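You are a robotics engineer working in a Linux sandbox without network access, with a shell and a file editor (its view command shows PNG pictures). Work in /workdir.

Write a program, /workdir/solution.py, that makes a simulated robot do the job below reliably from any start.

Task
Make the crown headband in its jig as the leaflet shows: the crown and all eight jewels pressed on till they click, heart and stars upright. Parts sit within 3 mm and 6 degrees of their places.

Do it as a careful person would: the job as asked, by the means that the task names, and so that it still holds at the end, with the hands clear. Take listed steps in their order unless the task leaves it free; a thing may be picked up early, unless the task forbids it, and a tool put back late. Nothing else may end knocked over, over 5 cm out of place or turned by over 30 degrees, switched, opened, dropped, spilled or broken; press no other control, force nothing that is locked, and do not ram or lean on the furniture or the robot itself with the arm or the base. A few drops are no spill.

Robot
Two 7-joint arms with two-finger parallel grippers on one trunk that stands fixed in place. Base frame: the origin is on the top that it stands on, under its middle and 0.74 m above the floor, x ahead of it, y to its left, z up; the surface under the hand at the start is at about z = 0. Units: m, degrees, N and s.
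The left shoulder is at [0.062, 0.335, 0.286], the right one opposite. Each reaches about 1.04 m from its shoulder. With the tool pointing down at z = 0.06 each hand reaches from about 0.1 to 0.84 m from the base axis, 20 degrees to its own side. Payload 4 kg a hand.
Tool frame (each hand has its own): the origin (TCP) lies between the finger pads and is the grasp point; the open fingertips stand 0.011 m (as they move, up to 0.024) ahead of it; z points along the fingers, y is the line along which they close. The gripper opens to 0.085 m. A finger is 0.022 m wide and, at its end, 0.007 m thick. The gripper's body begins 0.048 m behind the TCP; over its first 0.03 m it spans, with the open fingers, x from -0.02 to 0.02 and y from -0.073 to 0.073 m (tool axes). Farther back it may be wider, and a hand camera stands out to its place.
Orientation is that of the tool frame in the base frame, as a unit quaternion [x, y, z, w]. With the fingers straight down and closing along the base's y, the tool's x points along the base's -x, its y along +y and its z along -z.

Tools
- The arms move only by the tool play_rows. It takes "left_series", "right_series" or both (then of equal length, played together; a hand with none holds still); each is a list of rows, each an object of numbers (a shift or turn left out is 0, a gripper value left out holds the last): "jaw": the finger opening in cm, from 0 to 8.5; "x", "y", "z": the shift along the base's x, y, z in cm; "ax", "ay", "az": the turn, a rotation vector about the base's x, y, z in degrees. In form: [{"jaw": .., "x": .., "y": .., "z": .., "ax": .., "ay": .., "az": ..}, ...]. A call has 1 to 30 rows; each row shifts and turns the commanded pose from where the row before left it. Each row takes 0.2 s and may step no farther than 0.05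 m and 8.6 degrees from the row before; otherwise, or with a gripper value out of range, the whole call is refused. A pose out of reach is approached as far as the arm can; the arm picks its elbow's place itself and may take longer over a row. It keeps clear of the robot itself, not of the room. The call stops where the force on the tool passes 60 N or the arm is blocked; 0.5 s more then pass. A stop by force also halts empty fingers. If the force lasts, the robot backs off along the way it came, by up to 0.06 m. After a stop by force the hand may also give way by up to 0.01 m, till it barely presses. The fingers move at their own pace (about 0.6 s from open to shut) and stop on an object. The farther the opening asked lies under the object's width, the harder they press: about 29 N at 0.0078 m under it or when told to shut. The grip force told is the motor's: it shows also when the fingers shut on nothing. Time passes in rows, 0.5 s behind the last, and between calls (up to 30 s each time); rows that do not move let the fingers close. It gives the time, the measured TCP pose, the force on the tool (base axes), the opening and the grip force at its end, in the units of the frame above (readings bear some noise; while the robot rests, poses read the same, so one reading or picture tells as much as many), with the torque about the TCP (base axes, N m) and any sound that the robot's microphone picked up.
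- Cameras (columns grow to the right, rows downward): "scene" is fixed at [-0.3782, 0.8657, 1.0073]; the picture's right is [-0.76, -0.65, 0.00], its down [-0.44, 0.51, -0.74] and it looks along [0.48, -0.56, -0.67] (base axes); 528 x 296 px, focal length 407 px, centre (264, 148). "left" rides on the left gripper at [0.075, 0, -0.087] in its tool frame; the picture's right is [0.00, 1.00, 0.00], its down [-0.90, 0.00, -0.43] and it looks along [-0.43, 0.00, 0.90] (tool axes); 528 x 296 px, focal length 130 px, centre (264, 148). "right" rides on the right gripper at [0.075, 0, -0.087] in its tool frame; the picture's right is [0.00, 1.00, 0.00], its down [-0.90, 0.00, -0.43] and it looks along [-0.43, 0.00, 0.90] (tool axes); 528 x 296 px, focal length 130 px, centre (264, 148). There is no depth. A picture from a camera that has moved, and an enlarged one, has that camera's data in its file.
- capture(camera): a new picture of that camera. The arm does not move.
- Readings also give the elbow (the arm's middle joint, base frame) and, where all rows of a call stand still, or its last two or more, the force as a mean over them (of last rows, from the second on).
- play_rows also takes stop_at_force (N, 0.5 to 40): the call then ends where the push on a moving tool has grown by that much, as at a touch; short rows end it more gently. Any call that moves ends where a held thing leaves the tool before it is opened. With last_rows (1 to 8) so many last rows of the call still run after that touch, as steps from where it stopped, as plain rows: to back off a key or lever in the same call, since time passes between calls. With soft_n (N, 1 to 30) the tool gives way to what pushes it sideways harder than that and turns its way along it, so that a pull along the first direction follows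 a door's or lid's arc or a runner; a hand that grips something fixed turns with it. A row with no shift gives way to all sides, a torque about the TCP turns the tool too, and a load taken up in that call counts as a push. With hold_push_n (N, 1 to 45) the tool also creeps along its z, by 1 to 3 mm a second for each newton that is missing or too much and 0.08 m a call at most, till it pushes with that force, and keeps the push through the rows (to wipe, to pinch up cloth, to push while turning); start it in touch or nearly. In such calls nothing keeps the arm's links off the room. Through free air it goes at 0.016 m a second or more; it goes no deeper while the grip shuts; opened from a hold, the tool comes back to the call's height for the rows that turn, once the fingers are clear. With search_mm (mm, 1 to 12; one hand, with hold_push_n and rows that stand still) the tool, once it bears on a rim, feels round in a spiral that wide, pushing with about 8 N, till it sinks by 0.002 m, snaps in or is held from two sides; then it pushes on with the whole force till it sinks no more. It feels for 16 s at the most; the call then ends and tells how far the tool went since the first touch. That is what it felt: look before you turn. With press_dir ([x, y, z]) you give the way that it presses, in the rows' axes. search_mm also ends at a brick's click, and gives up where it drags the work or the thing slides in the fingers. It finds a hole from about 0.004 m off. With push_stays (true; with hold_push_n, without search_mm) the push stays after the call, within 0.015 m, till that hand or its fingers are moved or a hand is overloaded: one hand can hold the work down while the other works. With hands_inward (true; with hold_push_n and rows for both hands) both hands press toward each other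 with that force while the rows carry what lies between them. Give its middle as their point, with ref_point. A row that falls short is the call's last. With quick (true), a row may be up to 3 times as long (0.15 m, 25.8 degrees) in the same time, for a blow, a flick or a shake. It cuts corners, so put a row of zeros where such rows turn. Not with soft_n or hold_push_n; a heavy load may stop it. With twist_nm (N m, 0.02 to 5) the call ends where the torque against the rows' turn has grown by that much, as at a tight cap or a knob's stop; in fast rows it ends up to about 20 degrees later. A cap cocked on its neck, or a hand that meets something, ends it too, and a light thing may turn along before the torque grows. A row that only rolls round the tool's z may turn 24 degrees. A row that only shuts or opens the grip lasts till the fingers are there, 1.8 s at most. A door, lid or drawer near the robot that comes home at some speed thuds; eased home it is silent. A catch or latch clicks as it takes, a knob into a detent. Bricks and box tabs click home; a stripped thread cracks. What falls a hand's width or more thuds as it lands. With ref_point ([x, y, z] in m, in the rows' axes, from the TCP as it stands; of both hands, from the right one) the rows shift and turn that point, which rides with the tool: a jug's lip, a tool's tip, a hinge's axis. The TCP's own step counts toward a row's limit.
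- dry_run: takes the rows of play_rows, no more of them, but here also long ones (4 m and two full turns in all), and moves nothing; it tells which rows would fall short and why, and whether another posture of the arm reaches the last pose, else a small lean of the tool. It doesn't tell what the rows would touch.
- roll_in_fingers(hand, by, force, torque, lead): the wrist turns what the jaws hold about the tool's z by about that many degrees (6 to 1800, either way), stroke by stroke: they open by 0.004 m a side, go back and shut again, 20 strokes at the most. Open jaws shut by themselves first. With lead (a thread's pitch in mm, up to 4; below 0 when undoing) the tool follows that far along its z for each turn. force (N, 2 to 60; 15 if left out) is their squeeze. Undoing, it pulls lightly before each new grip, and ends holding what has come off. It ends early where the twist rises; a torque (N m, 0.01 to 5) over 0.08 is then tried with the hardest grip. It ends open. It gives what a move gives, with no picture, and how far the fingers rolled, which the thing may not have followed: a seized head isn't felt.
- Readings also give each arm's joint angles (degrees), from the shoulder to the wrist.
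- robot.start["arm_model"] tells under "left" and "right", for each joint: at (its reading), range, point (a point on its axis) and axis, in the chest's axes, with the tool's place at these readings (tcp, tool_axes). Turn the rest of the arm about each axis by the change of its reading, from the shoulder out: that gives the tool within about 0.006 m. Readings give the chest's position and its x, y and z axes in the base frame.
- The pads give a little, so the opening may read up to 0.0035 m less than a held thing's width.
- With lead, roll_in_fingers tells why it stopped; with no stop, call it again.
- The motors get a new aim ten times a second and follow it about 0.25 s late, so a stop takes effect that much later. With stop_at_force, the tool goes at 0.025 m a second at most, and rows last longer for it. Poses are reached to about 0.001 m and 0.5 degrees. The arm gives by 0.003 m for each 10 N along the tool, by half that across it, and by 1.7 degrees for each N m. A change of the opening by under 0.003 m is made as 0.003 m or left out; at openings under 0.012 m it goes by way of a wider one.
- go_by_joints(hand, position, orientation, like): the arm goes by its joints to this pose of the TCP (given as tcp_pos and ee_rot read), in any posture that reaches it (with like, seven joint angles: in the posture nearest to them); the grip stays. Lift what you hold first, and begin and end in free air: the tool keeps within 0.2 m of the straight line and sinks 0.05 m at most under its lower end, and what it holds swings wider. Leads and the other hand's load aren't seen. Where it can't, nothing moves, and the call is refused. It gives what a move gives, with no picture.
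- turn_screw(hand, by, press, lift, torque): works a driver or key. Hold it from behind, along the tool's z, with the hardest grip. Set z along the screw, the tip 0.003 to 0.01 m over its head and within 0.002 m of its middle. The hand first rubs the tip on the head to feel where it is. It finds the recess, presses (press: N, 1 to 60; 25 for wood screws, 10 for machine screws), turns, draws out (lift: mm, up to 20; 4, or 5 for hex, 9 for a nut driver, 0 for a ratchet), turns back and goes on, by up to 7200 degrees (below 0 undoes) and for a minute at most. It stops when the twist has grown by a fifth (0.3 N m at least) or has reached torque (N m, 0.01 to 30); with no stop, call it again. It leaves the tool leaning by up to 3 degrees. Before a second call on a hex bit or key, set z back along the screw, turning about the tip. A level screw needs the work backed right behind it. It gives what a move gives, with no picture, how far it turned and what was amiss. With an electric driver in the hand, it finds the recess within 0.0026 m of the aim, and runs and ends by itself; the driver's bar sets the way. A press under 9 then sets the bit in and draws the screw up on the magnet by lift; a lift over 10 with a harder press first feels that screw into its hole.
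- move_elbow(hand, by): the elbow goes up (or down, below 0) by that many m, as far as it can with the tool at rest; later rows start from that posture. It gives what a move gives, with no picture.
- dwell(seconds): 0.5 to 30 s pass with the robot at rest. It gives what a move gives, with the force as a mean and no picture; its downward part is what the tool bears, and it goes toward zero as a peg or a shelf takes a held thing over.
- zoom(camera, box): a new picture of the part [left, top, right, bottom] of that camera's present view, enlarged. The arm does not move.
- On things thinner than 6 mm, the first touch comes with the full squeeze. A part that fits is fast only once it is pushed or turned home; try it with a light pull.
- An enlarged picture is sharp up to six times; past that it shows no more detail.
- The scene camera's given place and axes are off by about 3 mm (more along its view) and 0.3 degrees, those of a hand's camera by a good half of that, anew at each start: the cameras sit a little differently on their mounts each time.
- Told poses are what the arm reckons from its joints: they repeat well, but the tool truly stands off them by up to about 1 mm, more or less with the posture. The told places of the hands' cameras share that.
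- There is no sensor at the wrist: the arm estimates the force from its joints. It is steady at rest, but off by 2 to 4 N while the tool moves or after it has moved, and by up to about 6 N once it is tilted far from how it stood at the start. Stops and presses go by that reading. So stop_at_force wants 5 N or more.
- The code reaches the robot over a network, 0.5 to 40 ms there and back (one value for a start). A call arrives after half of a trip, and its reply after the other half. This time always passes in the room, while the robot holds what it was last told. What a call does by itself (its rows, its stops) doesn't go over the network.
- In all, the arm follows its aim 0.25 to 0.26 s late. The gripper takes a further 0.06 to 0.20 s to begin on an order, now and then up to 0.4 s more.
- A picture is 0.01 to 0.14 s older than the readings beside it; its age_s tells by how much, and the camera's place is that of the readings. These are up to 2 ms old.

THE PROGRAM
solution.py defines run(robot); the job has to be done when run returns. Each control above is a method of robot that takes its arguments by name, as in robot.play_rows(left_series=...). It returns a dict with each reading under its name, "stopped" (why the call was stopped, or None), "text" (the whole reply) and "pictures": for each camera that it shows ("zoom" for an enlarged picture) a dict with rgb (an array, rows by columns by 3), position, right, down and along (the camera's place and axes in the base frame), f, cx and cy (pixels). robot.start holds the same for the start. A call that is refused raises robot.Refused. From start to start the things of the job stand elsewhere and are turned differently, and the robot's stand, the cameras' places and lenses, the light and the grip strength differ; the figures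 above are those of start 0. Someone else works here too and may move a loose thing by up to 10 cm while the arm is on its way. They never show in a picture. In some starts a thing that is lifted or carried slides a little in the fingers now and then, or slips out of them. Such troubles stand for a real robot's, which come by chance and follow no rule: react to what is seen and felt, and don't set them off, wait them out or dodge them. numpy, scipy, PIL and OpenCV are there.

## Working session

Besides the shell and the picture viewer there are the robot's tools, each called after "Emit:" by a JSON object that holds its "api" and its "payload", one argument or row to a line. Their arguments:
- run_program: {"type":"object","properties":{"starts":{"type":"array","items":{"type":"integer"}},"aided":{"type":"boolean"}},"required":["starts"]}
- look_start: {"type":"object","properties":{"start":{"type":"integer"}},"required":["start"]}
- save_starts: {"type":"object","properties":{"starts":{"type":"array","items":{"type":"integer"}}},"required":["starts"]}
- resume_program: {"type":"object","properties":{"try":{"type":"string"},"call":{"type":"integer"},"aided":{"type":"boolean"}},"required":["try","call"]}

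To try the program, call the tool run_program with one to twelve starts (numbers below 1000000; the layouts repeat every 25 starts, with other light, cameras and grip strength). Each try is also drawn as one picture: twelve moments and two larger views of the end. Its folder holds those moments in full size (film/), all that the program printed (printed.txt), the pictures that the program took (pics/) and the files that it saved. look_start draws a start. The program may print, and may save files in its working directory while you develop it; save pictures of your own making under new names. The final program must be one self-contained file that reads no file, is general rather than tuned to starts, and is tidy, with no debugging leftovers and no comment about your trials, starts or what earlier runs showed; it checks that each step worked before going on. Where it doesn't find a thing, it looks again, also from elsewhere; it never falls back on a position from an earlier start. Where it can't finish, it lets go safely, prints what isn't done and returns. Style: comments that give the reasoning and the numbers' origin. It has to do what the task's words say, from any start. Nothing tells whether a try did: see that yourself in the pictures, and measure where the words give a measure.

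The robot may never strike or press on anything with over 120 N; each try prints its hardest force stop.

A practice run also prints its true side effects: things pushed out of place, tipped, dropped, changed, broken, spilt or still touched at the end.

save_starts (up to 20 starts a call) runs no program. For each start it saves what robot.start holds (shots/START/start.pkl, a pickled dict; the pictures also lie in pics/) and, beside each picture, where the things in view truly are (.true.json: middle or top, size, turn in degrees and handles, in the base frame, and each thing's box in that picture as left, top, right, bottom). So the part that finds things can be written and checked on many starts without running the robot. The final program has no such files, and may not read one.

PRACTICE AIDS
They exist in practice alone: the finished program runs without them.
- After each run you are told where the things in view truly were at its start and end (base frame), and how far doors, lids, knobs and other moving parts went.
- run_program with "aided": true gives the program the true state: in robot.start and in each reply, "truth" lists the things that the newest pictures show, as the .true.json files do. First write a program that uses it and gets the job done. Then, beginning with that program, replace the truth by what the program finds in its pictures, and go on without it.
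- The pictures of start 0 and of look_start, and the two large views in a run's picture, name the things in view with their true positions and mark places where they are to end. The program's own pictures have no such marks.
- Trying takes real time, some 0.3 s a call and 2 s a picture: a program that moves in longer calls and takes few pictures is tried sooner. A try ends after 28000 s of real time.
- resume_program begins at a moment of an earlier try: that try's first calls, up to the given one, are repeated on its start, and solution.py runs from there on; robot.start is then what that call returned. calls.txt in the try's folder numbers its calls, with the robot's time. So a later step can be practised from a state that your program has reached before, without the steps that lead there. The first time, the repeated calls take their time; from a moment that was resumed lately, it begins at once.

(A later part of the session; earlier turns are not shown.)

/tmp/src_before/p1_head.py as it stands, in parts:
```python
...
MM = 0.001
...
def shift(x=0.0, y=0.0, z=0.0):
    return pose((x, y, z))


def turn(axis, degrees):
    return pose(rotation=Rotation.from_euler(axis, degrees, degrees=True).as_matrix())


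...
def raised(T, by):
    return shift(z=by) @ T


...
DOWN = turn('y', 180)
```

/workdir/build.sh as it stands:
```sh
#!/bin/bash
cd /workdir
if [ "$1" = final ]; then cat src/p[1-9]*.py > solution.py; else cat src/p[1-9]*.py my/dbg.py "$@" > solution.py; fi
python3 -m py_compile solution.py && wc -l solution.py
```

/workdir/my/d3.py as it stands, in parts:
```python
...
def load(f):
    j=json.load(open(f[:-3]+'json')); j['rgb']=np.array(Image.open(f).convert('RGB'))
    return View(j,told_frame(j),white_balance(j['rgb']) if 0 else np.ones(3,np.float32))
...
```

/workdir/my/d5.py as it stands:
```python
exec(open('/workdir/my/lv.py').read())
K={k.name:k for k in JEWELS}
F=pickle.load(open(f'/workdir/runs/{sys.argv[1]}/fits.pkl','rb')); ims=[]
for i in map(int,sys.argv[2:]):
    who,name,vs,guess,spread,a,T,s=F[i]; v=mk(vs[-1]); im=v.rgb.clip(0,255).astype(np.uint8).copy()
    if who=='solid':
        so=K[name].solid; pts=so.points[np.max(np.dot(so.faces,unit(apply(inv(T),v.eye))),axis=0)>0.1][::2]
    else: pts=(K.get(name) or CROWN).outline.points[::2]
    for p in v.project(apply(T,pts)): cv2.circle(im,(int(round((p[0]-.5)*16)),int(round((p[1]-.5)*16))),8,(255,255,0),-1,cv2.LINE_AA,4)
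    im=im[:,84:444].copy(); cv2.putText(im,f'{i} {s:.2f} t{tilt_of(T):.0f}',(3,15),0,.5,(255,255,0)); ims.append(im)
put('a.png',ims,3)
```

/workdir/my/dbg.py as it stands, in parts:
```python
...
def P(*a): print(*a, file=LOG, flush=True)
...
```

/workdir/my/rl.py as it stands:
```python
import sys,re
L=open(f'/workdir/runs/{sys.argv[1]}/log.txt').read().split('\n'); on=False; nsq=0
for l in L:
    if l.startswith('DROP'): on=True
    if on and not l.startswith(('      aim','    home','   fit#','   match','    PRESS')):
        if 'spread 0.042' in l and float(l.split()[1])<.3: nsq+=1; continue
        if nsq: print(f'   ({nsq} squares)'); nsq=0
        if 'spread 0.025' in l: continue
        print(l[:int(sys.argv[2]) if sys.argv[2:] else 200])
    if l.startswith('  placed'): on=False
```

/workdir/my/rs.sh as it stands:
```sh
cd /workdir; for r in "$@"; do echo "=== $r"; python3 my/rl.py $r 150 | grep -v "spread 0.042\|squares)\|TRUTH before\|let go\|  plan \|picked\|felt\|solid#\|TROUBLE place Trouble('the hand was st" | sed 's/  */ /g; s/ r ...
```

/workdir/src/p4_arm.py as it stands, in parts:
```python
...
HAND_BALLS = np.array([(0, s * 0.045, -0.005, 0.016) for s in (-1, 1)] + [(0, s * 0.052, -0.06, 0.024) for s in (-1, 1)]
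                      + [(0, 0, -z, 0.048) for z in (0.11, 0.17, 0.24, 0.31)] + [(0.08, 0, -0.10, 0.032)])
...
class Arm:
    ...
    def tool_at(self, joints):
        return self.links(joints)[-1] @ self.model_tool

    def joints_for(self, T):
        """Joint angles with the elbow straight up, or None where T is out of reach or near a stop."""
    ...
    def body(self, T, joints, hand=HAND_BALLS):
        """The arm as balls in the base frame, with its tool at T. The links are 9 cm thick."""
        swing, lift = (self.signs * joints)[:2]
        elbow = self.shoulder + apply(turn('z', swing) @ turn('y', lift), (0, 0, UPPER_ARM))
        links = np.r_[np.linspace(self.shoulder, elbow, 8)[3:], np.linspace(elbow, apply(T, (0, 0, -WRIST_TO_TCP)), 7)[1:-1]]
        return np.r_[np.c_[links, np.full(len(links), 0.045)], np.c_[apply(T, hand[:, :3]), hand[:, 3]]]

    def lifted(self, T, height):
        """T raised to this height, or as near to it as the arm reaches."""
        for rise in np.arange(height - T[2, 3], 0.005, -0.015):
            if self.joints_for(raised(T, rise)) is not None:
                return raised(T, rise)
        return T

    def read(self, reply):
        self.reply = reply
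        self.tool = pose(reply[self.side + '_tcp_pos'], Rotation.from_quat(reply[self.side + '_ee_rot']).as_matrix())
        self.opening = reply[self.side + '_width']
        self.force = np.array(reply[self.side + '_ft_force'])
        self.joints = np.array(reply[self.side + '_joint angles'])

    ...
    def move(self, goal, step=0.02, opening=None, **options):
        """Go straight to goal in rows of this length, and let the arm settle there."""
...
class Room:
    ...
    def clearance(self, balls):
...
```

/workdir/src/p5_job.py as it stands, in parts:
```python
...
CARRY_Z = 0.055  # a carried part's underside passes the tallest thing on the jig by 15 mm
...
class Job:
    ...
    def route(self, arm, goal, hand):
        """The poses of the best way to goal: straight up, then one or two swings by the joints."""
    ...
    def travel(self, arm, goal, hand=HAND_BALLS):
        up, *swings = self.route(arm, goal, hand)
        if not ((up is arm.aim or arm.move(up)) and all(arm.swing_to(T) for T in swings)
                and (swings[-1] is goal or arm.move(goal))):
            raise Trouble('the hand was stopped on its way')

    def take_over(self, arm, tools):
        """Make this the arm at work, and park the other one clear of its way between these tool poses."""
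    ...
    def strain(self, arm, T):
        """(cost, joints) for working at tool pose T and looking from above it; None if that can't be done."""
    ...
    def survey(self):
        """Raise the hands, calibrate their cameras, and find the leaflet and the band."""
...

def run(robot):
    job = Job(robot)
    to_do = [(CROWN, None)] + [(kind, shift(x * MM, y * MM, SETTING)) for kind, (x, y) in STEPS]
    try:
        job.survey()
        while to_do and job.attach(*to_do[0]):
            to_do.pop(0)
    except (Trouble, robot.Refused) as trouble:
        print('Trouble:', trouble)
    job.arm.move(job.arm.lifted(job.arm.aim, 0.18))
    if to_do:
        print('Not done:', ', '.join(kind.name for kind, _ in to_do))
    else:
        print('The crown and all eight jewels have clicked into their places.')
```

```bash
cd /workdir && bash my/rs.sh 030_start1 | tail -75; bash my/rs.sh 030_start13 | tail -20; grep -h -B3 -A1 "no way there" runs/030_start*/log.txt | cut -c1-170 | head -60; grep -n -i "refus" runs/030_start5/calls.txt | head
```

```text
=== 030_start1
DROP at [ 315. -388.5 86.2] yaw -57.6 tilt 30.9 [((0.367, -0.346, 0.006), 180), ((0.449, -0.435, 0.01), 0)]
== blue star t=211.0 [ 367.4 -347.6 12.3] TILT 180
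 way#54 room 24 [ 4. -14.]
 touch True tips 11.8 F 7.8
 dragged t=247.1
 TRUTH after drag [((0.37, -0.359, 0.006), 180), ((0.449, -0.435, 0.01), 0)]
== blue star t=256.3 [ 370. -360.4 12.3] TILT 180
 tipping left w 20.4 take [ 358.8 -356.9 31.6] yaw 168.0 tilt 30.0 down [ 417.9 -479.2 16.5] yaw -105.0 tilt 58.0
 touch True tips 1.2 F 2.9
 !! swing 294.1 [0.3197, -0.4035, 0.1202] ['heard: thud', 'stopped (left hand): the held thing left the tool; the commanded pose is now the measured
 touch True tips 5.7 F 2.4
 tipped part [ 370.6 -359.7 9.1] yaw -12.0 tilt 0.0 held 20.9 t=311.7
 TRUTH after [((0.17, -0.496, 0.006), 0), ((0.45, -0.435, 0.01), 0)]
== blue star t=365.3 [ 449.4 -436.1 12.3] TILT 0
 way#97 room 24 None
 touch True tips 4.3 F 8.0
 placed t=397.5
DROP at [ 259.2 -356.1 84.5] yaw -64.0 tilt 37.0 [((0.238, -0.312, 0.024), 0), ((0.268, -0.257, 0.033), 0)]
== blue star t=567.7 [ 236.8 -312.6 24. ] TILT 0
 way#164 room 24 None
 touch True tips 19.3 F 6.9
 placed t=605.9
DROP at [ 340.8 -274.6 87.9] yaw -17.0 tilt 25.0 [((0.342, -0.29, 0.027), 154)]
== purple t=771.8 [ 280.3 -242.8 12.3] TILT 0
 way#223 room 21 None
 TROUBLE pick Trouble('neither arm can take the purple to its place') t=771.8
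== purple t=872.4 [ 340.9 -287.1 24. ] TILT 180
 way#253 room 21 [25. -0.]
 touch True tips 34.4 F 4.0
 dragged t=895.6
 TRUTH after drag [((0.346, -0.293, 0.027), 144)]
== purple t=986.4 [ 347.9 -293.4 36. ] TILT 141
 tipping right w 15.4 take [ 346.4 -297.5 54.8] yaw -110.0 tilt 30.0 down [ 453.2 -468.1 9. ] yaw -60.0 tilt 58.0
 TROUBLE tip_up Trouble('the fallen purple was not made out') t=991.0
 TRUTH after [((0.346, -0.293, 0.027), 144)]
== purple t=1085.0 [ 348. -293.5 36. ] TILT 141
 way#308 room 21 [19. 5.]
 touch True tips 36.2 F 1.3
 dragged t=1106.3
 TRUTH after drag [((0.367, -0.298, 0.019), 90)]
== purple t=1112.0 [ 367.7 -296.4 12.3] TILT 90
 tipping left w 15.4 take [ 363.9 -299.6 30. ] yaw -140.0 tilt 0.0 down [ 451.8 -478.1 17.6] yaw -30.0 tilt 58.0
 touch True tips 21.2 F 3.9
 touch True tips 11.5 F 3.0
 tipped part [ 366. -298.7 28.5] yaw 40.0 tilt 0.0 held 13.7 t=1159.0
 TRUTH after [((0.464, -0.486, 0.01), 0)]
== purple t=1174.1 [ 464.9 -486.6 12.3] TILT 0
 way#326 room 21 None
 touch True tips 3.9 F 5.1
 TROUBLE place Trouble('the purple did not click') t=1259.6
== purple t=1363.8 [ 321.7 -235.1 24. ] TILT 90
 way#371 room 21 None
 tipping left w 15.4 take [ 320.8 -234.4 43.7] yaw 140.0 tilt 15.0 down [ 246.3 -312.8 29.5] yaw -120.0 tilt 45.0
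 TROUBLE tip_up Trouble('the fallen purple was not made out') t=1380.6
 TRUTH after [((0.319, -0.233, 0.028), 90)]
== purple t=1489.4 None 
== purple t=1599.5 None 

== pink t=353.7 [ 497.6 -403.1 12.3] TILT 90
 way#100 room 21 None
 tipping right w 15.4 take [ 492.9 -404.8 30. ] yaw -160.0 tilt 0.0 down [ 446.3 -495. 17.8] yaw -150.0 tilt 58.0
 touch True tips 0.3 F 7.1
 touch True tips 3.9 F 5.0
 tipped part [ 498.2 -402.9 7.6] yaw 20.0 tilt 0.0 held 15.6 t=396.1
 TRUTH after [((0.262, -0.191, 0.033), 0), ((0.442, -0.497, 0.01), 0)]
== pink t=407.3 [ 442.4 -497.7 12.3] TILT 0
 way#113 room 21 None
 touch True tips 4.2 F 6.8
 placed t=439.0
DROP at [ 267. -323.7 88.6] yaw -13.2 tilt 31.1 [((0.27, -0.313, 0.018), 180), ((0.461, -0.458, 0.01), 0)]
== green t=491.2 [ 272.6 -313.1 12.3] TILT 180
 way#142 room 21 [9. 5.]
 touch True tips 23.4 F 0.4
 dragged t=532.1
 TRUTH after drag [((0.274, -0.31, 0.019), 141), ((0.461, -0.458, 0.01), 0)]
== green t=604.4 [ 462.7 -458.7 12.3] TILT 0
 touch True tips 4.1 F 4.1
 placed t=638.8
   solid#76 0.29 [ 296.2 -571.8   24. ] tilt 180 spread 0.007
   solid#77 0.21 [ 297.  -569.1   36. ] tilt 180 spread 0.007
   touch True tips 0.3 F 3.4
 TROUBLE tip_up Refused('it found no way there; nothing moved') t=339.0
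  TRUTH after [((0.268, -0.255, 0.033), 0), ((0.297, -0.575, 0.103), 180)]
--
   solid#101 0.71 [ 243.6 -328.5   24. ] tilt 90 spread 0.007
   solid#102 0.55 [ 236.8 -329.5   36. ] tilt 90 spread 0.007
   touch True tips 18.2 F 2.6
 TROUBLE tip_up Refused('it found no way there; nothing moved') t=453.5
  TRUTH after [((0.239, -0.328, 0.094), 90), ((0.268, -0.255, 0.033), 0)]
--
   solid#132 0.63 [ 248.5 -339.3   24. ] tilt 180 spread 0.007
   solid#133 0.48 [ 246.5 -336.2   36. ] tilt 180 spread 0.007
   touch True tips 18.2 F 6.9
 TROUBLE tip_up Refused('it found no way there; nothing moved') t=625.2
  TRUTH after [((0.25, -0.34, 0.102), 180), ((0.268, -0.255, 0.033), 0)]
--
   solid#360 0.46 [ 381.3 -394.3   24. ] tilt 90 spread 0.007
   solid#361 0.24 [ 388.5 -404.1   36. ] tilt 90 spread 0.007
   touch True tips -0.1 F 7.6
 TROUBLE tip_up Refused('it found no way there; nothing moved') t=1474.7
  TRUTH after [((0.262, -0.219, 0.033), 0), ((0.371, -0.382, 0.101), 90)]
--
   solid#151 0.32 [ 413.4 -400.6   24. ] tilt 180 spread 0.007
   solid#152 0.27 [ 403.8 -393.6   36. ] tilt 180 spread 0.007
   touch True tips 0.9 F 1.8
 TROUBLE tip_up Refused('it found no way there; nothing moved') t=648.2
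  TRUTH after [((0.297, -0.226, 0.033), 0), ((0.427, -0.409, 0.097), 179)]
--
   solid#168 0.35 [ 426.9 -418.6   24. ] tilt 141 spread 0.007
   solid#169 0.17 [ 427.7 -429.7   36. ] tilt 141 spread 0.007
   touch True tips -0.4 F 8.0
 TROUBLE tip_up Refused('it found no way there; nothing moved') t=747.4
  TRUTH after [((0.297, -0.226, 0.033), 0), ((0.467, -0.411, 0.106), 104)]
--
   solid#229 0.48 [ 453.  -562.2   24. ] tilt 90 spread 0.007
   solid#230 0.36 [ 454.7 -561.4   36. ] tilt 90 spread 0.007
   touch True tips 3.4 F 8.1
 TROUBLE tip_up Refused('it found no way there; nothing moved') t=1040.5
  TRUTH after [((0.297, -0.226, 0.033), 0), ((0.45, -0.564, 0.078), 90)]
--
   fit#0 sight crown n=1 q=0.79 d=[-1.19  0.88  1.62] [-18.83  -5.73   3.78] | [  95.1 -177.5   19.6] yaw 136.7 tilt 19.7
   fit#1 sight crown n=1 q=0.79 d=[-1.05  1.04  1.63] [-19.19  -4.4   -4.13] | [  95.1 -177.5   19.6] yaw 136.7 tilt 19.7
  plan left across 4 tool [ 138.4 -207.5   34.2] yaw 172.8 tilt 22.2 spin 0 gap [17, 45]
 TROUBLE pick Refused('it found no way there; nothing moved') t=49.4
  let go
--
   solid#91 0.65 [ 250.2 -337.6   24. ] tilt 180 spread 0.007
   solid#92 0.46 [ 249.  -334.4   36. ] tilt 180 spread 0.007
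   touch True tips 17.4 F 2.2
 TROUBLE tip_up Refused('it found no way there; nothing moved') t=489.6
  TRUTH after [((0.251, -0.339, 0.104), 180)]
```

```bash
cd /workdir && grep -n "t=771.8" -B14 runs/030_start1/log.txt | cut -c1-150 | head -30; awk '/t=1174.1/,/t=1363.8/' runs/030_start1/log.txt | grep -v "spread\|   aim" | cut -c1-170 | head -50; tail -5 runs/030_start5/calls.txt | cut -c1-300; awk '/t=532.1/,/t=604.4/' runs/030_start13/log.txt | cut -c1-100 | head -20
```

```text
368-   solid#209 0.17 [ 502.4 -305.7   12.3] tilt 141 spread 0.042
369-   solid#210 0.15 [ 311.2 -188.    12.3] tilt 141 spread 0.042
370-   solid#211 0.17 [ 442.  -174.2   12.3] tilt 141 spread 0.042
371-   solid#212 0.19 [374.3 -74.5  12.3] tilt 90 spread 0.042
372-   solid#213 0.17 [ 488.4 -273.4   12.3] tilt 141 spread 0.042
373-   solid#214 0.32 [ 129.9 -196.9   12.3] tilt 0 spread 0.042
374-   solid#215 0.29 [ 122.7 -202.9   12.3] tilt 0 spread 0.025
375-   solid#216 0.32 [ 123.1 -202.5   12.3] tilt 0 spread 0.007
376-   solid#217 0.31 [ 122.2 -197.2   24. ] tilt 0 spread 0.007
377-   solid#218 0.34 [ 122.3 -199.5   36. ] tilt 0 spread 0.007
378-   solid#219 0.29 [ 246.1 -432.6   12.3] tilt 90 spread 0.042
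379-   solid#220 0.16 [ 266.9 -165.4   12.3] tilt 141 spread 0.042
380-   solid#221 0.17 [ 406.5 -144.9   12.3] tilt 141 spread 0.042
381-   solid#222 0.19 [ 485.9 -252.3   12.3] tilt 90 spread 0.042
382:== purple round jewel t=771.8 [ 280.3 -242.8   12.3] yaw 18.0 tilt 0.0 TILT 0
383-  way#223 room 21 None
384: TROUBLE pick Trouble('neither arm can take the purple round jewel to its place') t=771.8
== purple round jewel t=1174.1 [ 464.9 -486.6   12.3] yaw 6.0 tilt 0.0 TILT 0
  way#326 room 21 None
  plan right across 0 tool [ 464.9 -486.6   29.7] yaw -48.0 tilt 0.0 spin -144 gap [49, 72]
   match 0.94 [ 464.2 -485.9   12.3] yaw -0.0 tilt 0.0
   match 0.94 [ 464.2 -485.9   12.3] yaw 0.0 tilt 0.0
   match 0.86 [ 467.2 -489.4   24. ] yaw 0.0 tilt 0.0
   match 0.76 [ 470.3 -492.9   36. ] yaw 0.0 tilt 0.0
   fit#327 sight purple n=1 q=1.00 d=[-0.44  0.57 -2.21] [ 0.03 -0.01  5.82] | [ 463.7 -485.3   10.1] yaw 5.8 tilt 0.0
   fit#328 sight purple n=1 q=1.00 d=[ -3.16   3.74 -12.76] [-0.02 -0.04  6.16] | [ 464.  -485.6   11.2] yaw 6.2 tilt 0.0
   fit#329 sight purple n=1 q=0.48 d=[-1.39  1.69 -5.78] [ -0.02  -0.02 -17.41] | [ 468.9 -491.2   30.2] yaw -17.4 tilt 0.0
  plan right across 0 tool [ 463.7 -485.3   27.5] yaw -48.2 tilt 0.0 spin -144 gap [48, 72]
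   fit#330 pick purple n=2 q=1.00 d=[-0.47 -0.1   1.45] [-0.04  0.05 -0.29] | [ 464.  -485.7   11.5] yaw 113.5 tilt 0.1
   fit#331 pick purple n=1 q=1.00 d=[ 0.13  0.12 -0.09] [-0.02 -0.03 -0.01] | [ 463.9 -485.6   11.4] yaw 113.5 tilt 0.1
   fit#332 pick purple n=3 q=0.95 d=[-0.41 -0.15  1.09] [-0.04  0.02 -1.91] | [ 464.3 -486.    12.6] yaw 111.6 tilt 0.1
   fit#333 pick purple n=1 q=0.92 d=[ 0.23 -0.11 -0.11] [ 0.   -0.03  0.01] | [ 464.4 -485.7   12.5] yaw 111.6 tilt 0.1
   touch True tips 3.9 F 5.1
   felt 12.2 (seen 12.6) tool over goal 0.4
   fit#334 check_hold purple n=1 q=1.00 d=[ 1.02  0.67 -1.89] [ 0.   -0.02  0.21] | [ 463.2 -485.1   10.4] yaw 111.8 tilt 0.1
  picked w 14.8/14.6 grip 43.0
   fit#335 check_hold purple n=1 q=1.00 d=[ 0.69  0.22 -0.96] [-0.   -0.01  2.09] | [ 326.8 -241.    51.2] yaw 172.5 tilt 0.0
    home [ 326.8 -241.1   54.2] q [ 18.5  24.8   0.4 135.7  -0.3  19.5  -9.6]
    PRESS False [-0.3  0.1  3.3]
   fit#336 check_hold purple n=1 q=1.00 d=[ 0.86  0.24 -1.29] [-0.   -0.01 -1.26] | [ 326.8 -241.    51. ] yaw 169.2 tilt 0.1
    home [ 328.  -240.9   54.2] q [ 18.2  24.7   0.  135.5   0.2  19.8  -8.6]
    PRESS False [0.6 0.1 3.5]
   fit#337 check_hold purple n=1 q=1.00 d=[ 0.79  0.29 -1.12] [-0.   -0.01  1.39] | [ 327.1 -240.6   50.6] yaw 172.0 tilt 0.2
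    home [ 325.6 -241.2   54.1] q [ 18.5  25.    0.4 136.2  -0.3  18.8  -9.7]
    PRESS False [ 0.7 -0.2  1.6]
    home [ 326.5 -241.3   73.5] q [ 18.6  22.8   0.5 134.9  -0.2  22.6  -9.8]
    PRESS False [  0.5   0.4 -14.9]
    home [ 326.2 -241.2   73.1] q [ 18.6  22.8   0.4 134.9  -0.2  22.5  -9.9]
    PRESS False [  1.    0.2 -14.6]
 TROUBLE place Trouble('the purple round jewel did not click') t=1259.6
  let go
== purple round jewel t=1363.8 [ 321.7 -235.1   24. ] yaw -130.0 tilt 90.0 TILT 90
1379 1591.9 s zoom
1380 1593.2 s play_rows
1381 1593.3 s zoom
1382 1593.3 s zoom
1383 1594.6 s play_rows
  dragged t=532.1
  TRUTH after drag [((0.274, -0.31, 0.019), 141), ((0.461, -0.458, 0.01), 0)]
   solid#143 0.28 [ 272.8 -363.3   12.3] tilt 0 spread 0.042
   solid#144 0.17 [ 218.9 -339.9   12.3] tilt 90 spread 0.042
   solid#145 0.27 [ 271.  -359.    12.3] tilt 90 spread 0.042
   solid#146 0.26 [ 256.5 -253.9   12.3] tilt 90 spread 0.042
   solid#147 0.24 [ 318.6 -301.8   12.3] tilt 90 spread 0.042
   solid#148 0.21 [ 211.3 -396.5   12.3] tilt 90 spread 0.042
   solid#149 0.19 [ 135.  -230.6   12.3] tilt 90 spread 0.042
   solid#150 0.26 [ 320.7 -287.7   12.3] tilt 90 spread 0.042
   solid#151 0.16 [ 120.3 -327.    12.3] tilt 141 spread 0.042
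   solid#152 0.12 [ 392.4 -371.2   12.3] tilt 180 spread 0.042
   solid#153 0.23 [  40.4 -400.1   12.3] tilt 141 spread 0.042
   solid#154 0.16 [ 365.9 -125.3   12.3] tilt 141 spread 0.042
   solid#155 0.14 [ 147.7 -481.4   12.3] tilt 141 spread 0.042
   solid#156 0.16 [ 434.4 -222.1   12.3] tilt 141 spread 0.042
   solid#157 0.24 [ 370.2 -378.4   12.3] tilt 180 spread 0.042
   solid#158 0.18 [ 293.1 -499.3   12.3] tilt 141 spread 0.042
   solid#159 0.12 [ 306.7 -526.7   12.3] tilt 141 spread 0.042
   solid#160 0.20 [ 402.2 -377.8   12.3] tilt 90 spread 0.042
```

```bash
cd /workdir && grep -n "280.3 -242.8" -B3 runs/030_start1/log.txt | head -5 | cut -c1-120; grep "solid#1[34][0-9] " runs/030_start13/log.txt | head -9| cut -c1-100; python3 my/d5.py 030_start13 139 143 145 146 147 150; cp pics/a.png pics/b.png; python3 - <<'EOF'
import pickle,numpy as np
F=pickle.load(open('/workdir/runs/030_start1/fits.pkl','rb'))
print([(i,round(f[7],2),f[4]) for i,f in enumerate(F) if f[0]=='solid' and 180<i<325 and np.linalg.norm(f[6][:2,3]-(.343,-.29))<.015])
print([(i,round(f[7],2),f[4]) for i,f in enumerate(F) if f[0]=='solid' and 180<i<225 and np.linalg.norm(f[6][:2,3]-(.28,-.243))<.005])
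EOF
```

```text
354-   solid#195 0.26 [ 340.7 -287.2   36. ] tilt 0 spread 0.007
355-   solid#196 0.34 [ 275.3 -228.8   12.3] tilt 90 spread 0.042
356-   solid#197 0.29 [ 279.5 -242.    12.3] tilt 0 spread 0.025
357:   solid#198 0.34 [ 280.3 -242.8   12.3] tilt 0 spread 0.007
--
   solid#133 0.22 [ 219.7 -223.6   12.3] tilt 90 spread 0.042
   solid#134 0.18 [ 129.5 -308.5   12.3] tilt 90 spread 0.042
   solid#135 0.18 [  20.3 -403.3   12.3] tilt 141 spread 0.042
   solid#136 0.29 [ 117.2 -125.8   12.3] tilt 90 spread 0.042
   solid#137 0.86 [ 271.2 -313.2   12.3] tilt 180 spread 0.042
   solid#138 0.76 [ 273.  -313.3   12.3] tilt 180 spread 0.025
   solid#139 0.81 [ 272.6 -313.1   12.3] tilt 180 spread 0.007
   solid#140 0.72 [ 271.  -312.1   24. ] tilt 180 spread 0.007
   solid#141 0.45 [ 268.7 -311.3   36. ] tilt 180 spread 0.007
[(191, 0.42, 0.042), (192, 0.4, 0.025), (193, 0.33, 0.007), (194, 0.31, 0.007), (195, 0.26, 0.007), (226, 0.49, 0.042), (227, 0.39, 0.025), (228, 0.37, 0.007), (229, 0.39, 0.007), (230, 0.29, 0.007), (254, 0.52, 0.042), (255, 0.37, 0.025), (256, 0.31, 0.007), (257, 0.33, 0.007), (258, 0.34, 0.007), (279, 0.18, 0.025), (282, 0.18, 0.007), (287, 0.47, 0.042), (288, 0.38, 0.025), (289, 0.33, 0.007), (290, 0.32, 0.007), (291, 0.36, 0.007)]
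[(197, 0.29, 0.025), (198, 0.34, 0.007), (199, 0.29, 0.007), (200, 0.23, 0.007)]
```

View /workdir/pics/b.png

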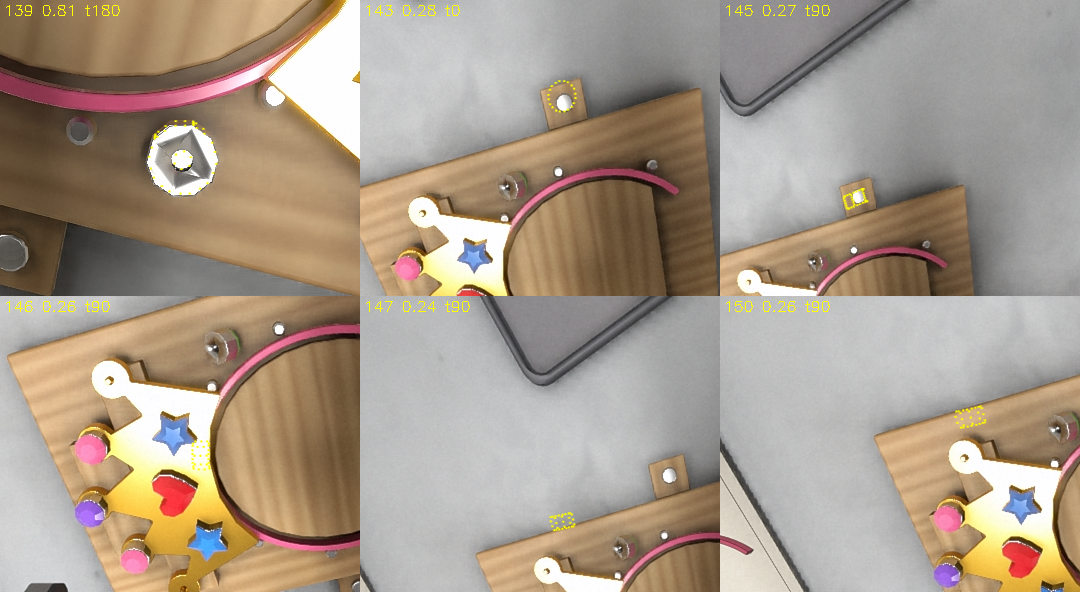

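```bash
cd /workdir && for r in runs/030_start* runs/029_start* runs/026_start*; do awk -v R=$r '/  tipping /{t=$0} /TROUBLE tip_up Refused/{print "REF", t} /  tipped part/{print "ok ", t}' $r/log.txt; done | sed 's/  */ /g' | sort | cut -c1-140; grep -B8 "TROUBLE pick Refused" runs/030_start5/log.txt | cut -c1-160; grep -l "no way there" runs/02[0-4]*/printed.txt | wc -l
```

```text
REF tipping left w 14.6 take [ 334.4 -405.3 31.7] yaw 72.0 tilt 30.0 down [ 372.2 -493.3 17.1] yaw -105.0 tilt 58.0
REF tipping left w 14.6 take [ 344.1 -370.5 31.7] yaw 84.0 tilt 30.0 down [ 267.3 -506.4 17.1] yaw -75.0 tilt 58.0
REF tipping left w 14.6 take [ 416.8 -402.5 31.7] yaw 144.0 tilt 30.0 down [ 445.1 -548.1 15.9] yaw -75.0 tilt 58.0
REF tipping left w 15.4 take [ 295. -392.1 31.1] yaw 160.0 tilt 30.0 down [ 372. -493.9 18.1] yaw -105.0 tilt 58.0
REF tipping left w 15.4 take [ 295.1 -392.6 31.1] yaw 160.0 tilt 30.0 down [ 372. -493.9 18.1] yaw -105.0 tilt 58.0
REF tipping left w 15.4 take [ 295.3 -392.3 31.1] yaw 160.0 tilt 30.0 down [ 372. -493.9 18.1] yaw -105.0 tilt 58.0
REF tipping left w 15.4 take [ 295.4 -392.2 31.1] yaw 160.0 tilt 30.0 down [ 372. -493.9 18.1] yaw -105.0 tilt 58.0
REF tipping left w 20.4 take [ 242.5 -327.6 39. ] yaw -66.0 tilt 58.0 down [ 238.8 -312.7 31.3] yaw 90.0 tilt 30.0
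REF tipping left w 20.4 take [ 244.8 -325.9 39. ] yaw -72.0 tilt 58.0 down [ 239.7 -312.8 30.1] yaw 90.0 tilt 30.0
REF tipping left w 20.4 take [ 297.9 -563.2 27.3] yaw -102.0 tilt 58.0 down [ 403.5 -421. 17.3] yaw 135.0 tilt 30.0
REF tipping left w 21.1 take [ 341.8 -462.4 31.5] yaw 96.0 tilt 30.0 down [ 332.8 -476.3 17.1] yaw -75.0 tilt 58.0
REF tipping left w 21.1 take [ 342.9 -461.9 31.5] yaw 96.0 tilt 30.0 down [ 332.8 -476.3 17.1] yaw -75.0 tilt 58.0
REF tipping left w 21.5 take [ 235.8 -329. 39.6] yaw -170.0 tilt 0.0 down [ 413. -421.4 16.6] yaw -90.0 tilt 58.0
REF tipping right w 14.6 take [ 415. -379.3 31.7] yaw -84.0 tilt 30.0 down [ 406.3 -558.1 17. ] yaw 75.0 tilt 58.0
REF tipping right w 15.4 take [ 277.3 -535.9 33.2] yaw 30.0 tilt 15.0 down [ 451. -487.5 24. ] yaw 15.0 tilt 45.0
REF tipping right w 15.4 take [ 325.3 -455.3 33.2] yaw -80.0 tilt 15.0 down [ 451. -487.5 24. ] yaw 15.0 tilt 45.0
REF tipping right w 15.4 take [ 373. -384.4 32.2] yaw -50.0 tilt 30.0 down [ 420.9 -527.5 17.4] yaw -45.0 tilt 30.0
REF tipping right w 15.4 take [ 427.4 -409.2 31.1] yaw -90.0 tilt 30.0 down [ 477.1 -490. 8.4] yaw -60.0 tilt 58.0
REF tipping right w 15.4 take [ 448. -564.9 32.2] yaw 30.0 tilt 30.0 down [ 436.8 -574.1 17. ] yaw -150.0 tilt 30.0
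REF tipping right w 20.4 take [ 241.5 -357.9 27.3] yaw 84.0 tilt 58.0 down [ 415.5 -483.4 22.1] yaw 90.0 tilt 30.0
ok tipping left w 14.6 take [ 321.1 -410.5 31.7] yaw 144.0 tilt 30.0 down [ 372.2 -493.3 17.1] yaw -105.0 tilt 58.0
ok tipping left w 14.6 take [ 332.9 -377.9 31.7] yaw 156.0 tilt 30.0 down [ 324.3 -522.6 16.8] yaw -105.0 tilt 58.0
ok tipping left w 15.4 take [ 200.1 -290. 35.8] yaw 180.0 tilt 15.0 down [ 280.7 -510.1 20.5] yaw -120.0 tilt 58.0
ok tipping left w 15.4 take [ 358.3 -415.8 32.2] yaw 150.0 tilt 30.0 down [ 251.8 -319.7 30.3] yaw -150.0 tilt 30.0
ok tipping left w 15.4 take [ 363.9 -299.6 30. ] yaw -140.0 tilt 0.0 down [ 451.8 -478.1 17.6] yaw -30.0 tilt 58.0
ok tipping left w 15.4 take [ 389.5 -509.3 27.9] yaw -100.0 tilt 58.0 down [ 233.1 -330.5 36.1] yaw -150.0 tilt 0.0
ok tipping left w 20.4 take [ 217.8 -319.3 39. ] yaw -78.0 tilt 58.0 down [ 231.4 -314.1 31.3] yaw 120.0 tilt 30.0
ok tipping left w 20.4 take [ 244.9 -332.2 39. ] yaw -156.0 tilt 58.0 down [ 412. -417.5 17.3] yaw 90.0 tilt 30.0
ok tipping left w 20.4 take [ 257.2 -330.3 39. ] yaw -138.0 tilt 58.0 down [ 248.8 -317.8 31.3] yaw 45.0 tilt 30.0
ok tipping left w 20.4 take [ 293.6 -567.6 30. ] yaw -66.0 tilt 45.0 down [ 251.8 -322.4 31.1] yaw 15.0 tilt 30.0
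ok tipping left w 20.4 take [ 297.1 -442.4 27.3] yaw -78.0 tilt 58.0 down [ 245. -314.2 30.1] yaw 60.0 tilt 30.0
ok tipping left w 20.4 take [ 318.1 -517. 27.3] yaw -108.0 tilt 58.0 down [ 232.3 -314.2 30.1] yaw 120.0 tilt 30.0
ok tipping left w 20.4 take [ 342.8 -388. 31.6] yaw 156.0 tilt 30.0 down [ 420.1 -479.9 17. ] yaw -105.0 tilt 58.0
ok tipping left w 20.4 take [ 344. -396.2 31.6] yaw 72.0 tilt 30.0 down [ 387.2 -569.1 16.8] yaw -60.0 tilt 58.0
ok tipping left w 20.4 take [ 358.8 -356.9 31.6] yaw 168.0 tilt 30.0 down [ 417.9 -479.2 16.5] yaw -105.0 tilt 58.0
ok tipping left w 21.1 take [ 315.8 -475.2 30. ] yaw -84.0 tilt 45.0 down [ 207.6 -280.3 36.4] yaw 75.0 tilt 30.0
ok tipping left w 21.5 take [ 237.7 -331.7 39.6] yaw -120.0 tilt 0.0 down [ 245.2 -323.6 31.4] yaw -150.0 tilt 45.0
ok tipping left w 21.5 take [ 400.5 -358.8 30.2] yaw -90.0 tilt 30.0 down [ 243.8 -321.2 40.2] yaw 45.0 tilt 30.0
ok tipping left w 21.6 take [ 142.9 -111.6 39. ] yaw 177.0 tilt 58.0 down [ 148.7 -109.1 31.2] yaw -45.0 tilt 30.0
ok tipping left w 21.6 take [ 233.8 -290.4 27.3] yaw -135.0 tilt 58.0 down [ 150.6 -105.6 31.2] yaw -15.0 tilt 30.0
ok tipping left w 21.6 take [127.3 -97.5 43.2] yaw -45.0 tilt 30.0 down [ 238.9 -279.5 16.7] yaw -135.0 tilt 58.0
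ok tipping left w 21.6 take [183.7 -13.5 31.5] yaw -75.0 tilt 30.0 down [ 177.1 -120.5 17.1] yaw -165.0 tilt 58.0
ok tipping left w 21.7 take [ 200.6 -299.3 35.1] yaw -110.0 tilt 0.0 down [ 330.6 -479.1 20.5] yaw -75.0 tilt 58.0
ok tipping left w 22.4 take [ 156.5 -128.5 24.9] yaw -160.0 tilt 0.0 down [ 166. -126.3 15. ] yaw 165.0 tilt 58.0
ok tipping right w 14.6 take [ 423.7 -377.9 31.7] yaw -48.0 tilt 30.0 down [ 424.7 -526.4 17. ] yaw -135.0 tilt 58.0
ok tipping right w 14.6 take [ 502.4 -493.9 31.7] yaw 6.0 tilt 30.0 down [ 463.5 -553.1 15.9] yaw -135.0 tilt 58.0
ok tipping right w 14.6 take [90.7 42.1 30.1] yaw -168.0 tilt 45.0 down [150.9 100.4 36.8] yaw -0.0 tilt 30.0
ok tipping right w 15.4 take [ 224. -381. 32.2] yaw -30.0 tilt 30.0 down [ 214.5 -292.8 37.7] yaw -0.0 tilt 30.0
ok tipping right w 15.4 take [ 278.3 -536.9 33.2] yaw -150.0 tilt 15.0 down [ 243.1 -332.1 41.1] yaw -45.0 tilt 30.0
ok tipping right w 15.4 take [ 317.2 -550.8 32.2] yaw 70.0 tilt 30.0 down [ 272.3 -536.3 24. ] yaw -90.0 tilt 30.0
ok tipping right w 15.4 take [ 323.5 -454.3 33.2] yaw 100.0 tilt 15.0 down [ 241.6 -333.3 41.1] yaw -60.0 tilt 30.0
ok tipping right w 15.4 take [ 338.2 -399.8 31.1] yaw -30.0 tilt 30.0 down [ 398.2 -510.9 12.6] yaw -135.0 tilt 45.0
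ok tipping right w 15.4 take [ 366.8 -523.2 32.2] yaw 80.0 tilt 30.0 down [ 364. -471.5 24. ] yaw -90.0 tilt 30.0
ok tipping right w 15.4 take [ 373.4 -384.5 30. ] yaw -50.0 tilt 0.0 down [ 437.8 -527.5 17.5] yaw -120.0 tilt 58.0
ok tipping right w 15.4 take [ 374.3 -535.5 31.1] yaw -80.0 tilt 30.0 down [ 381.7 -539.5 12.6] yaw 75.0 tilt 45.0
ok tipping right w 15.4 take [ 401.3 -544.7 32.2] yaw 40.0 tilt 30.0 down [ 373.4 -486.9 23.8] yaw -120.0 tilt 30.0
ok tipping right w 15.4 take [ 425.9 -414.1 29.6] yaw 80.0 tilt 45.0 down [ 479.3 -518.6 16.5] yaw -120.0 tilt 30.0
ok tipping right w 15.4 take [ 449.9 -564.3 32. ] yaw -150.0 tilt 15.0 down [ 454.3 -550.5 14.2] yaw -105.0 tilt 45.0
ok tipping right w 15.4 take [ 461.1 -329.3 32.2] yaw -0.0 tilt 30.0 down [ 423.1 -486.5 17.6] yaw -150.0 tilt 30.0
ok tipping right w 15.4 take [ 492.9 -404.8 30. ] yaw -160.0 tilt 0.0 down [ 446.3 -495. 17.8] yaw -150.0 tilt 58.0
ok tipping right w 15.4 take [139.1 96.3 30. ] yaw 180.0 tilt 0.0 down [146.1 98.1 34.1] yaw 165.0 tilt 45.0
ok tipping right w 15.4 take [256.8 -25.6 32.2] yaw -40.0 tilt 30.0 down [203.1 -62.3 17.3] yaw 120.0 tilt 30.0
ok tipping right w 20.4 take [ 429.2 -391.1 31.6] yaw -66.0 tilt 30.0 down [ 409.8 -573.4 16.8] yaw -135.0 tilt 58.0
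ok tipping right w 21.5 take [ 372.3 -354.2 27.9] yaw 10.0 tilt 0.0 down [ 240.8 -325.2 34.5] yaw 30.0 tilt 30.0
ok tipping right w 21.5 take [ 385.3 -594.4 30.2] yaw 50.0 tilt 30.0 down [ 359.4 -530.7 25.6] yaw -120.0 tilt 30.0
ok tipping right w 21.5 take [ 388.7 -450.5 30.2] yaw -90.0 tilt 30.0 down [ 413. -445.4 16.9] yaw 90.0 tilt 30.0
ok tipping right w 21.5 take [ 399.7 -600.3 30.2] yaw -60.0 tilt 30.0 down [ 395.7 -594.2 25.4] yaw 90.0 tilt 30.0
ok tipping right w 21.5 take [ 408.5 -515.4 24.4] yaw 80.0 tilt 58.0 down [ 380. -559.6 26.9] yaw 120.0 tilt 0.0
ok tipping right w 21.6 take [ 353.4 -562.6 30. ] yaw -141.0 tilt 45.0 down [ 349.9 -493. 22.8] yaw -0.0 tilt 30.0
survey leaflet [ 437.3 -241.2    0. ] yaw -42.0 tilt 0.0 tab [ 291. -276.   20.] yaw -48.0 tilt 0.0 mounts ['[ 1.16  1.43 -1.65] [-0.03 -0.07  0.09]', '[ 0.66 -
== crown t=8.7 [  95. -176.   18.] yaw 140.0 tilt 0.0 
  plan left across 2 tool [ 114.8 -193.    29.5] yaw 155.8 tilt 0.0 spin 0 gap [22, 56]
  tab [ 286.9 -277.6   19.3] yaw -45.0 tilt 0.0
   match 0.80 [  95. -176.   18.] yaw 132.0 tilt 0.0
   fit#0 sight crown n=1 q=0.79 d=[-1.19  0.88  1.62] [-18.83  -5.73   3.78] | [  95.1 -177.5   19.6] yaw 136.7 tilt 19.7
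   fit#1 sight crown n=1 q=0.79 d=[-1.05  1.04  1.63] [-19.19  -4.4   -4.13] | [  95.1 -177.5   19.6] yaw 136.7 tilt 19.7
  plan left across 4 tool [ 138.4 -207.5   34.2] yaw 172.8 tilt 22.2 spin 0 gap [17, 45]
 TROUBLE pick Refused('it found no way there; nothing moved') t=49.4
2
```

```bash
cd /workdir && for r in runs/030_start* ; do awk -v R=$r '/  tipping /{t=$0} /TROUBLE tip_up Refused/{print t}' $r/log.txt; done | sed 's/  */ /g' > /tmp/ref.txt; cat /tmp/ref.txt | wc -l; python3 - <<'EOF'
import re
C=[]
for l in open('/tmp/ref.txt'):
    n=[float(x) for x in re.findall(r'-?\d+\.?\d*',l)]; C.append((l.split()[1],n[1:6],n[6:11]))
open('/workdir/my/probe2.py','w').write('CASES = '+repr(C)+'''
def run(robot):
    job = Job(robot); job.survey()
    def cands(n): return [shift(*np.array(n[:3]) * MM) @ turn('z', n[3] + 180) @ turn('y', s * n[4]) @ DOWN for s in (1, -1)]
    def go(arm, T, like=True):
        try:
            k = dict(like=arm.joints_for(T).tolist()) if like else {}
            arm.read(robot.go_by_joints(hand=arm.side, position=T[:3, 3].tolist(), orientation=Rotation.from_matrix(T[:3, :3]).as_quat().tolist(), **k)); arm.aim = T
            return True
        except robot.Refused as e: return False
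    for side, a, b in CASES:
        arm = job.arms[side == 'right']
        pairs = [(A, B) for A in cands(a) for B in cands(b) if job.strain(arm, A) and job.strain(arm, B) and (A[2, 0] * B[2, 0] <= 1e-6)
                 and min(A[2, 0], B[2, 0]) > -0.51]
        P('CASE', side, a, b, len(pairs))
        for A, B in pairs[:2]:
            try:
                job.take_over(arm, [A, B]); job.travel(arm, raised(A, 0.065))
                up, *sw = job.route(arm, raised(B, CARRY_Z), HAND_BALLS)
                if up is not arm.aim: arm.move(up)
                for T in sw:
                    q0, q1 = arm.joints.copy(), arm.joints_for(T); ok = go(arm, T)
                    qs = np.linspace(q0, q1, 21); pts = np.array([arm.tool_at(q)[:3, 3] for q in qs])
                    P('  ', ok, q0.round(), q1.round(), 'z', (pts[[0, -1], 2] * 1000).round(), 'sag', round((min(pts[0, 2], pts[-1, 2]) - pts[:, 2].min()) * 1000),
                      'bulge', round(np.linalg.norm(pts - np.linspace(pts[0], pts[-1], 21), axis=1).max() * 1000),
                      'gap', round(min(job.room.clearance(arm.body(arm.tool_at(q), q)) for q in qs) * 1000),
                      'low', round(min((b_[:, 2] - b_[:, 3]).min() for b_ in (arm.body(arm.tool_at(q), q) for q in qs)) * 1000))
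                    if not ok:
                        res = []
                        for q in qs[[5, 10, 15]]:
                            X = arm.tool_at(q); res.append(None if arm.joints_for(X) is None else go(arm, X))
                        res.append(go(arm, T)); P('      quarters', res, arm.joints.round())
                        if not res[-1]: break
                arm.move(arm.lifted(arm.aim, 0.14))
            except (Trouble, robot.Refused) as e: P('  X', e)
''')
EOF
./build.sh my/probe2.py
```

```text
8
1776 solution.py
```

Emit:
{"api": "run_program", "payload": {
  "starts": [12],
  "aided": true
}}

```text
start 12: the program ran to its end; ended at 213 s after 71 calls; force stops 0; side effects: none; picture: runs/031_start12/film.png
truly, at the start (base frame, m): gold crown middle [0.139, -0.175, 0.013], turned -141.0 degrees; red heart jewel middle [0.387, -0.5, 0.01], turned -41.0 degrees; blue star jewel middle [0.414, -0.432, 0.01], turned -52.0 degrees; blue star jewel middle [0.364, -0.565, 0.01], turned -86.0 degrees; green round jewel middle [0.322, -0.474, 0.01], turned -66.0 degrees; pink round jewel middle [0.409, -0.545, 0.01], turned -57.0 degrees; purple round jewel middle [0.433, -0.479, 0.01], turned -66.0 degrees; pink round jewel middle [0.342, -0.52, 0.01], turned -46.0 degrees; green round jewel middle [0.454, -0.524, 0.01], turned -66.0 degrees; leaflet middle [0.487, -0.059, 0.133], turned -37.0 degrees; jewel tray middle [0.388, -0.499, 0.005], turned -66.0 degrees
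truly, at the end (base frame, m): gold crown middle [0.139, -0.175, 0.013], turned -141.0 degrees; red heart jewel middle [0.387, -0.5, 0.01], turned -41.0 degrees; blue star jewel middle [0.414, -0.432, 0.01], turned -52.0 degrees; blue star jewel middle [0.364, -0.565, 0.01], turned -86.0 degrees; green round jewel middle [0.322, -0.474, 0.01], turned -66.0 degrees; pink round jewel middle [0.409, -0.545, 0.01], turned -57.0 degrees; purple round jewel middle [0.433, -0.479, 0.01], turned -66.0 degrees; pink round jewel middle [0.342, -0.52, 0.01], turned -46.0 degrees; green round jewel middle [0.454, -0.524, 0.01], turned -66.0 degrees; pink headband middle [0.246, -0.32, 0.016], turned -45.0 degrees; jewel tray middle [0.388, -0.499, 0.005], turned -66.0 degrees; leaflet middle [0.487, -0.059, 0.133], turned -37.0 degrees
```

```bash
cd /workdir && sed 's/  */ /g' runs/031_start12/log.txt | cut -c1-200
```

```text
survey leaflet [ 435.1 -135. 0. ] yaw -37.0 tilt 0.0 tab [ 288. -273. 20.] yaw -42.0 tilt 0.0 mounts ['[1.33 2.14 2.86] [-0.15 -0.09 0.02]', '[-0.28 0.09 0.97] [ 0.05 -0.08 -0.01]']
CASE left [297.9, -563.2, 27.3, -102.0, 58.0] [403.5, -421.0, 17.3, 135.0, 30.0] 1
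 True [ 65. 75. -1. 36. -62. 34. 80.] [ 70. 64. 0. 41. 16. 49. 147.] z [120. 120.] sag 34 bulge 53 gap 67 low 49
CASE left [235.8, -329.0, 39.6, -170.0, 0.0] [413.0, -421.4, 16.6, -90.0, 58.0] 2
 True [74. 63. -2. 38. 1. 79. 95.] [ 54. 65. 0. 70. 76. -31. -53.] z [104. 71.] sag 0 bulge 175 gap 16 low 51
 True [74. 63. -3. 39. 2. 78. 94.] [ 54. 65. 0. 70. 76. -31. -53.] z [104. 71.] sag 0 bulge 173 gap 15 low 51
CASE left [242.5, -327.6, 39.0, -66.0, 58.0] [238.8, -312.7, 31.3, 90.0, 30.0] 1
 True [ 80. 46. 1. 111. -18. -36. 7.] [ 70. 42. 0. 89. -27. 22. -137.] z [121. 120.] sag 20 bulge 26 gap 35 low 58
CASE right [373.0, -384.4, 32.2, -50.0, 30.0] [420.9, -527.5, 17.4, -45.0, 30.0] 1
 True [-23. 35. -0. 104. -14. 68. -18.] [-19. 21. -0. 137. -67. -14. 44.] z [120. 120.] sag 24 bulge 105 gap 58 low 70
CASE left [416.8, -402.5, 31.7, 144.0, 30.0] [445.1, -548.1, 15.9, -75.0, 58.0] 1
 True [ 69. 65. -3. 43. 25. 49. 133.] [ 63. 79. 0. 35. -51. 13. 56.] z [97. 71.] sag 10 bulge 65 gap 69 low 22
CASE right [427.4, -409.2, 31.1, -90.0, 30.0] [477.1, -490.0, 8.4, -60.0, 58.0] 1
 True [-32. 34. 1. 107. -30. 60. -37.] [ -9. 26. -0. 118. -3. 17. -67.] z [120. 120.] sag 24 bulge 38 gap 60 low 80
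 True [ -9. 26. 1. 117. -4. 17. -65.] [ 13. 42. -0. 136. -75. -57. 2.] z [120. 120.] sag 31 bulge 101 gap 45 low 58
CASE right [448.0, -564.9, 32.2, 30.0, 30.0] [436.8, -574.1, 17.0, -150.0, 30.0] 2
 True [-53. 35. -2. 114. -50. 38. 123.] [-53. 38. -0. 115. -55. 37. -49.] z [97. 72.] sag 0 bulge 0 gap 54 low 49
 True [-17. 47. -0. 84. 23. 72. 35.] [ -18. 49. -0. 87. 24. 68. -146.] z [97. 72.] sag 0 bulge 0 gap 37 low 49
CASE left [244.8, -325.9, 39.0, -72.0, 58.0] [239.7, -312.8, 30.1, 90.0, 30.0] 1
 True [ 75. 46. -1. 112. -5. -36. 3.] [ 70. 42. 0. 89. -27. 22. -137.] z [120. 120.] sag 21 bulge 36 gap 35 low 57
```

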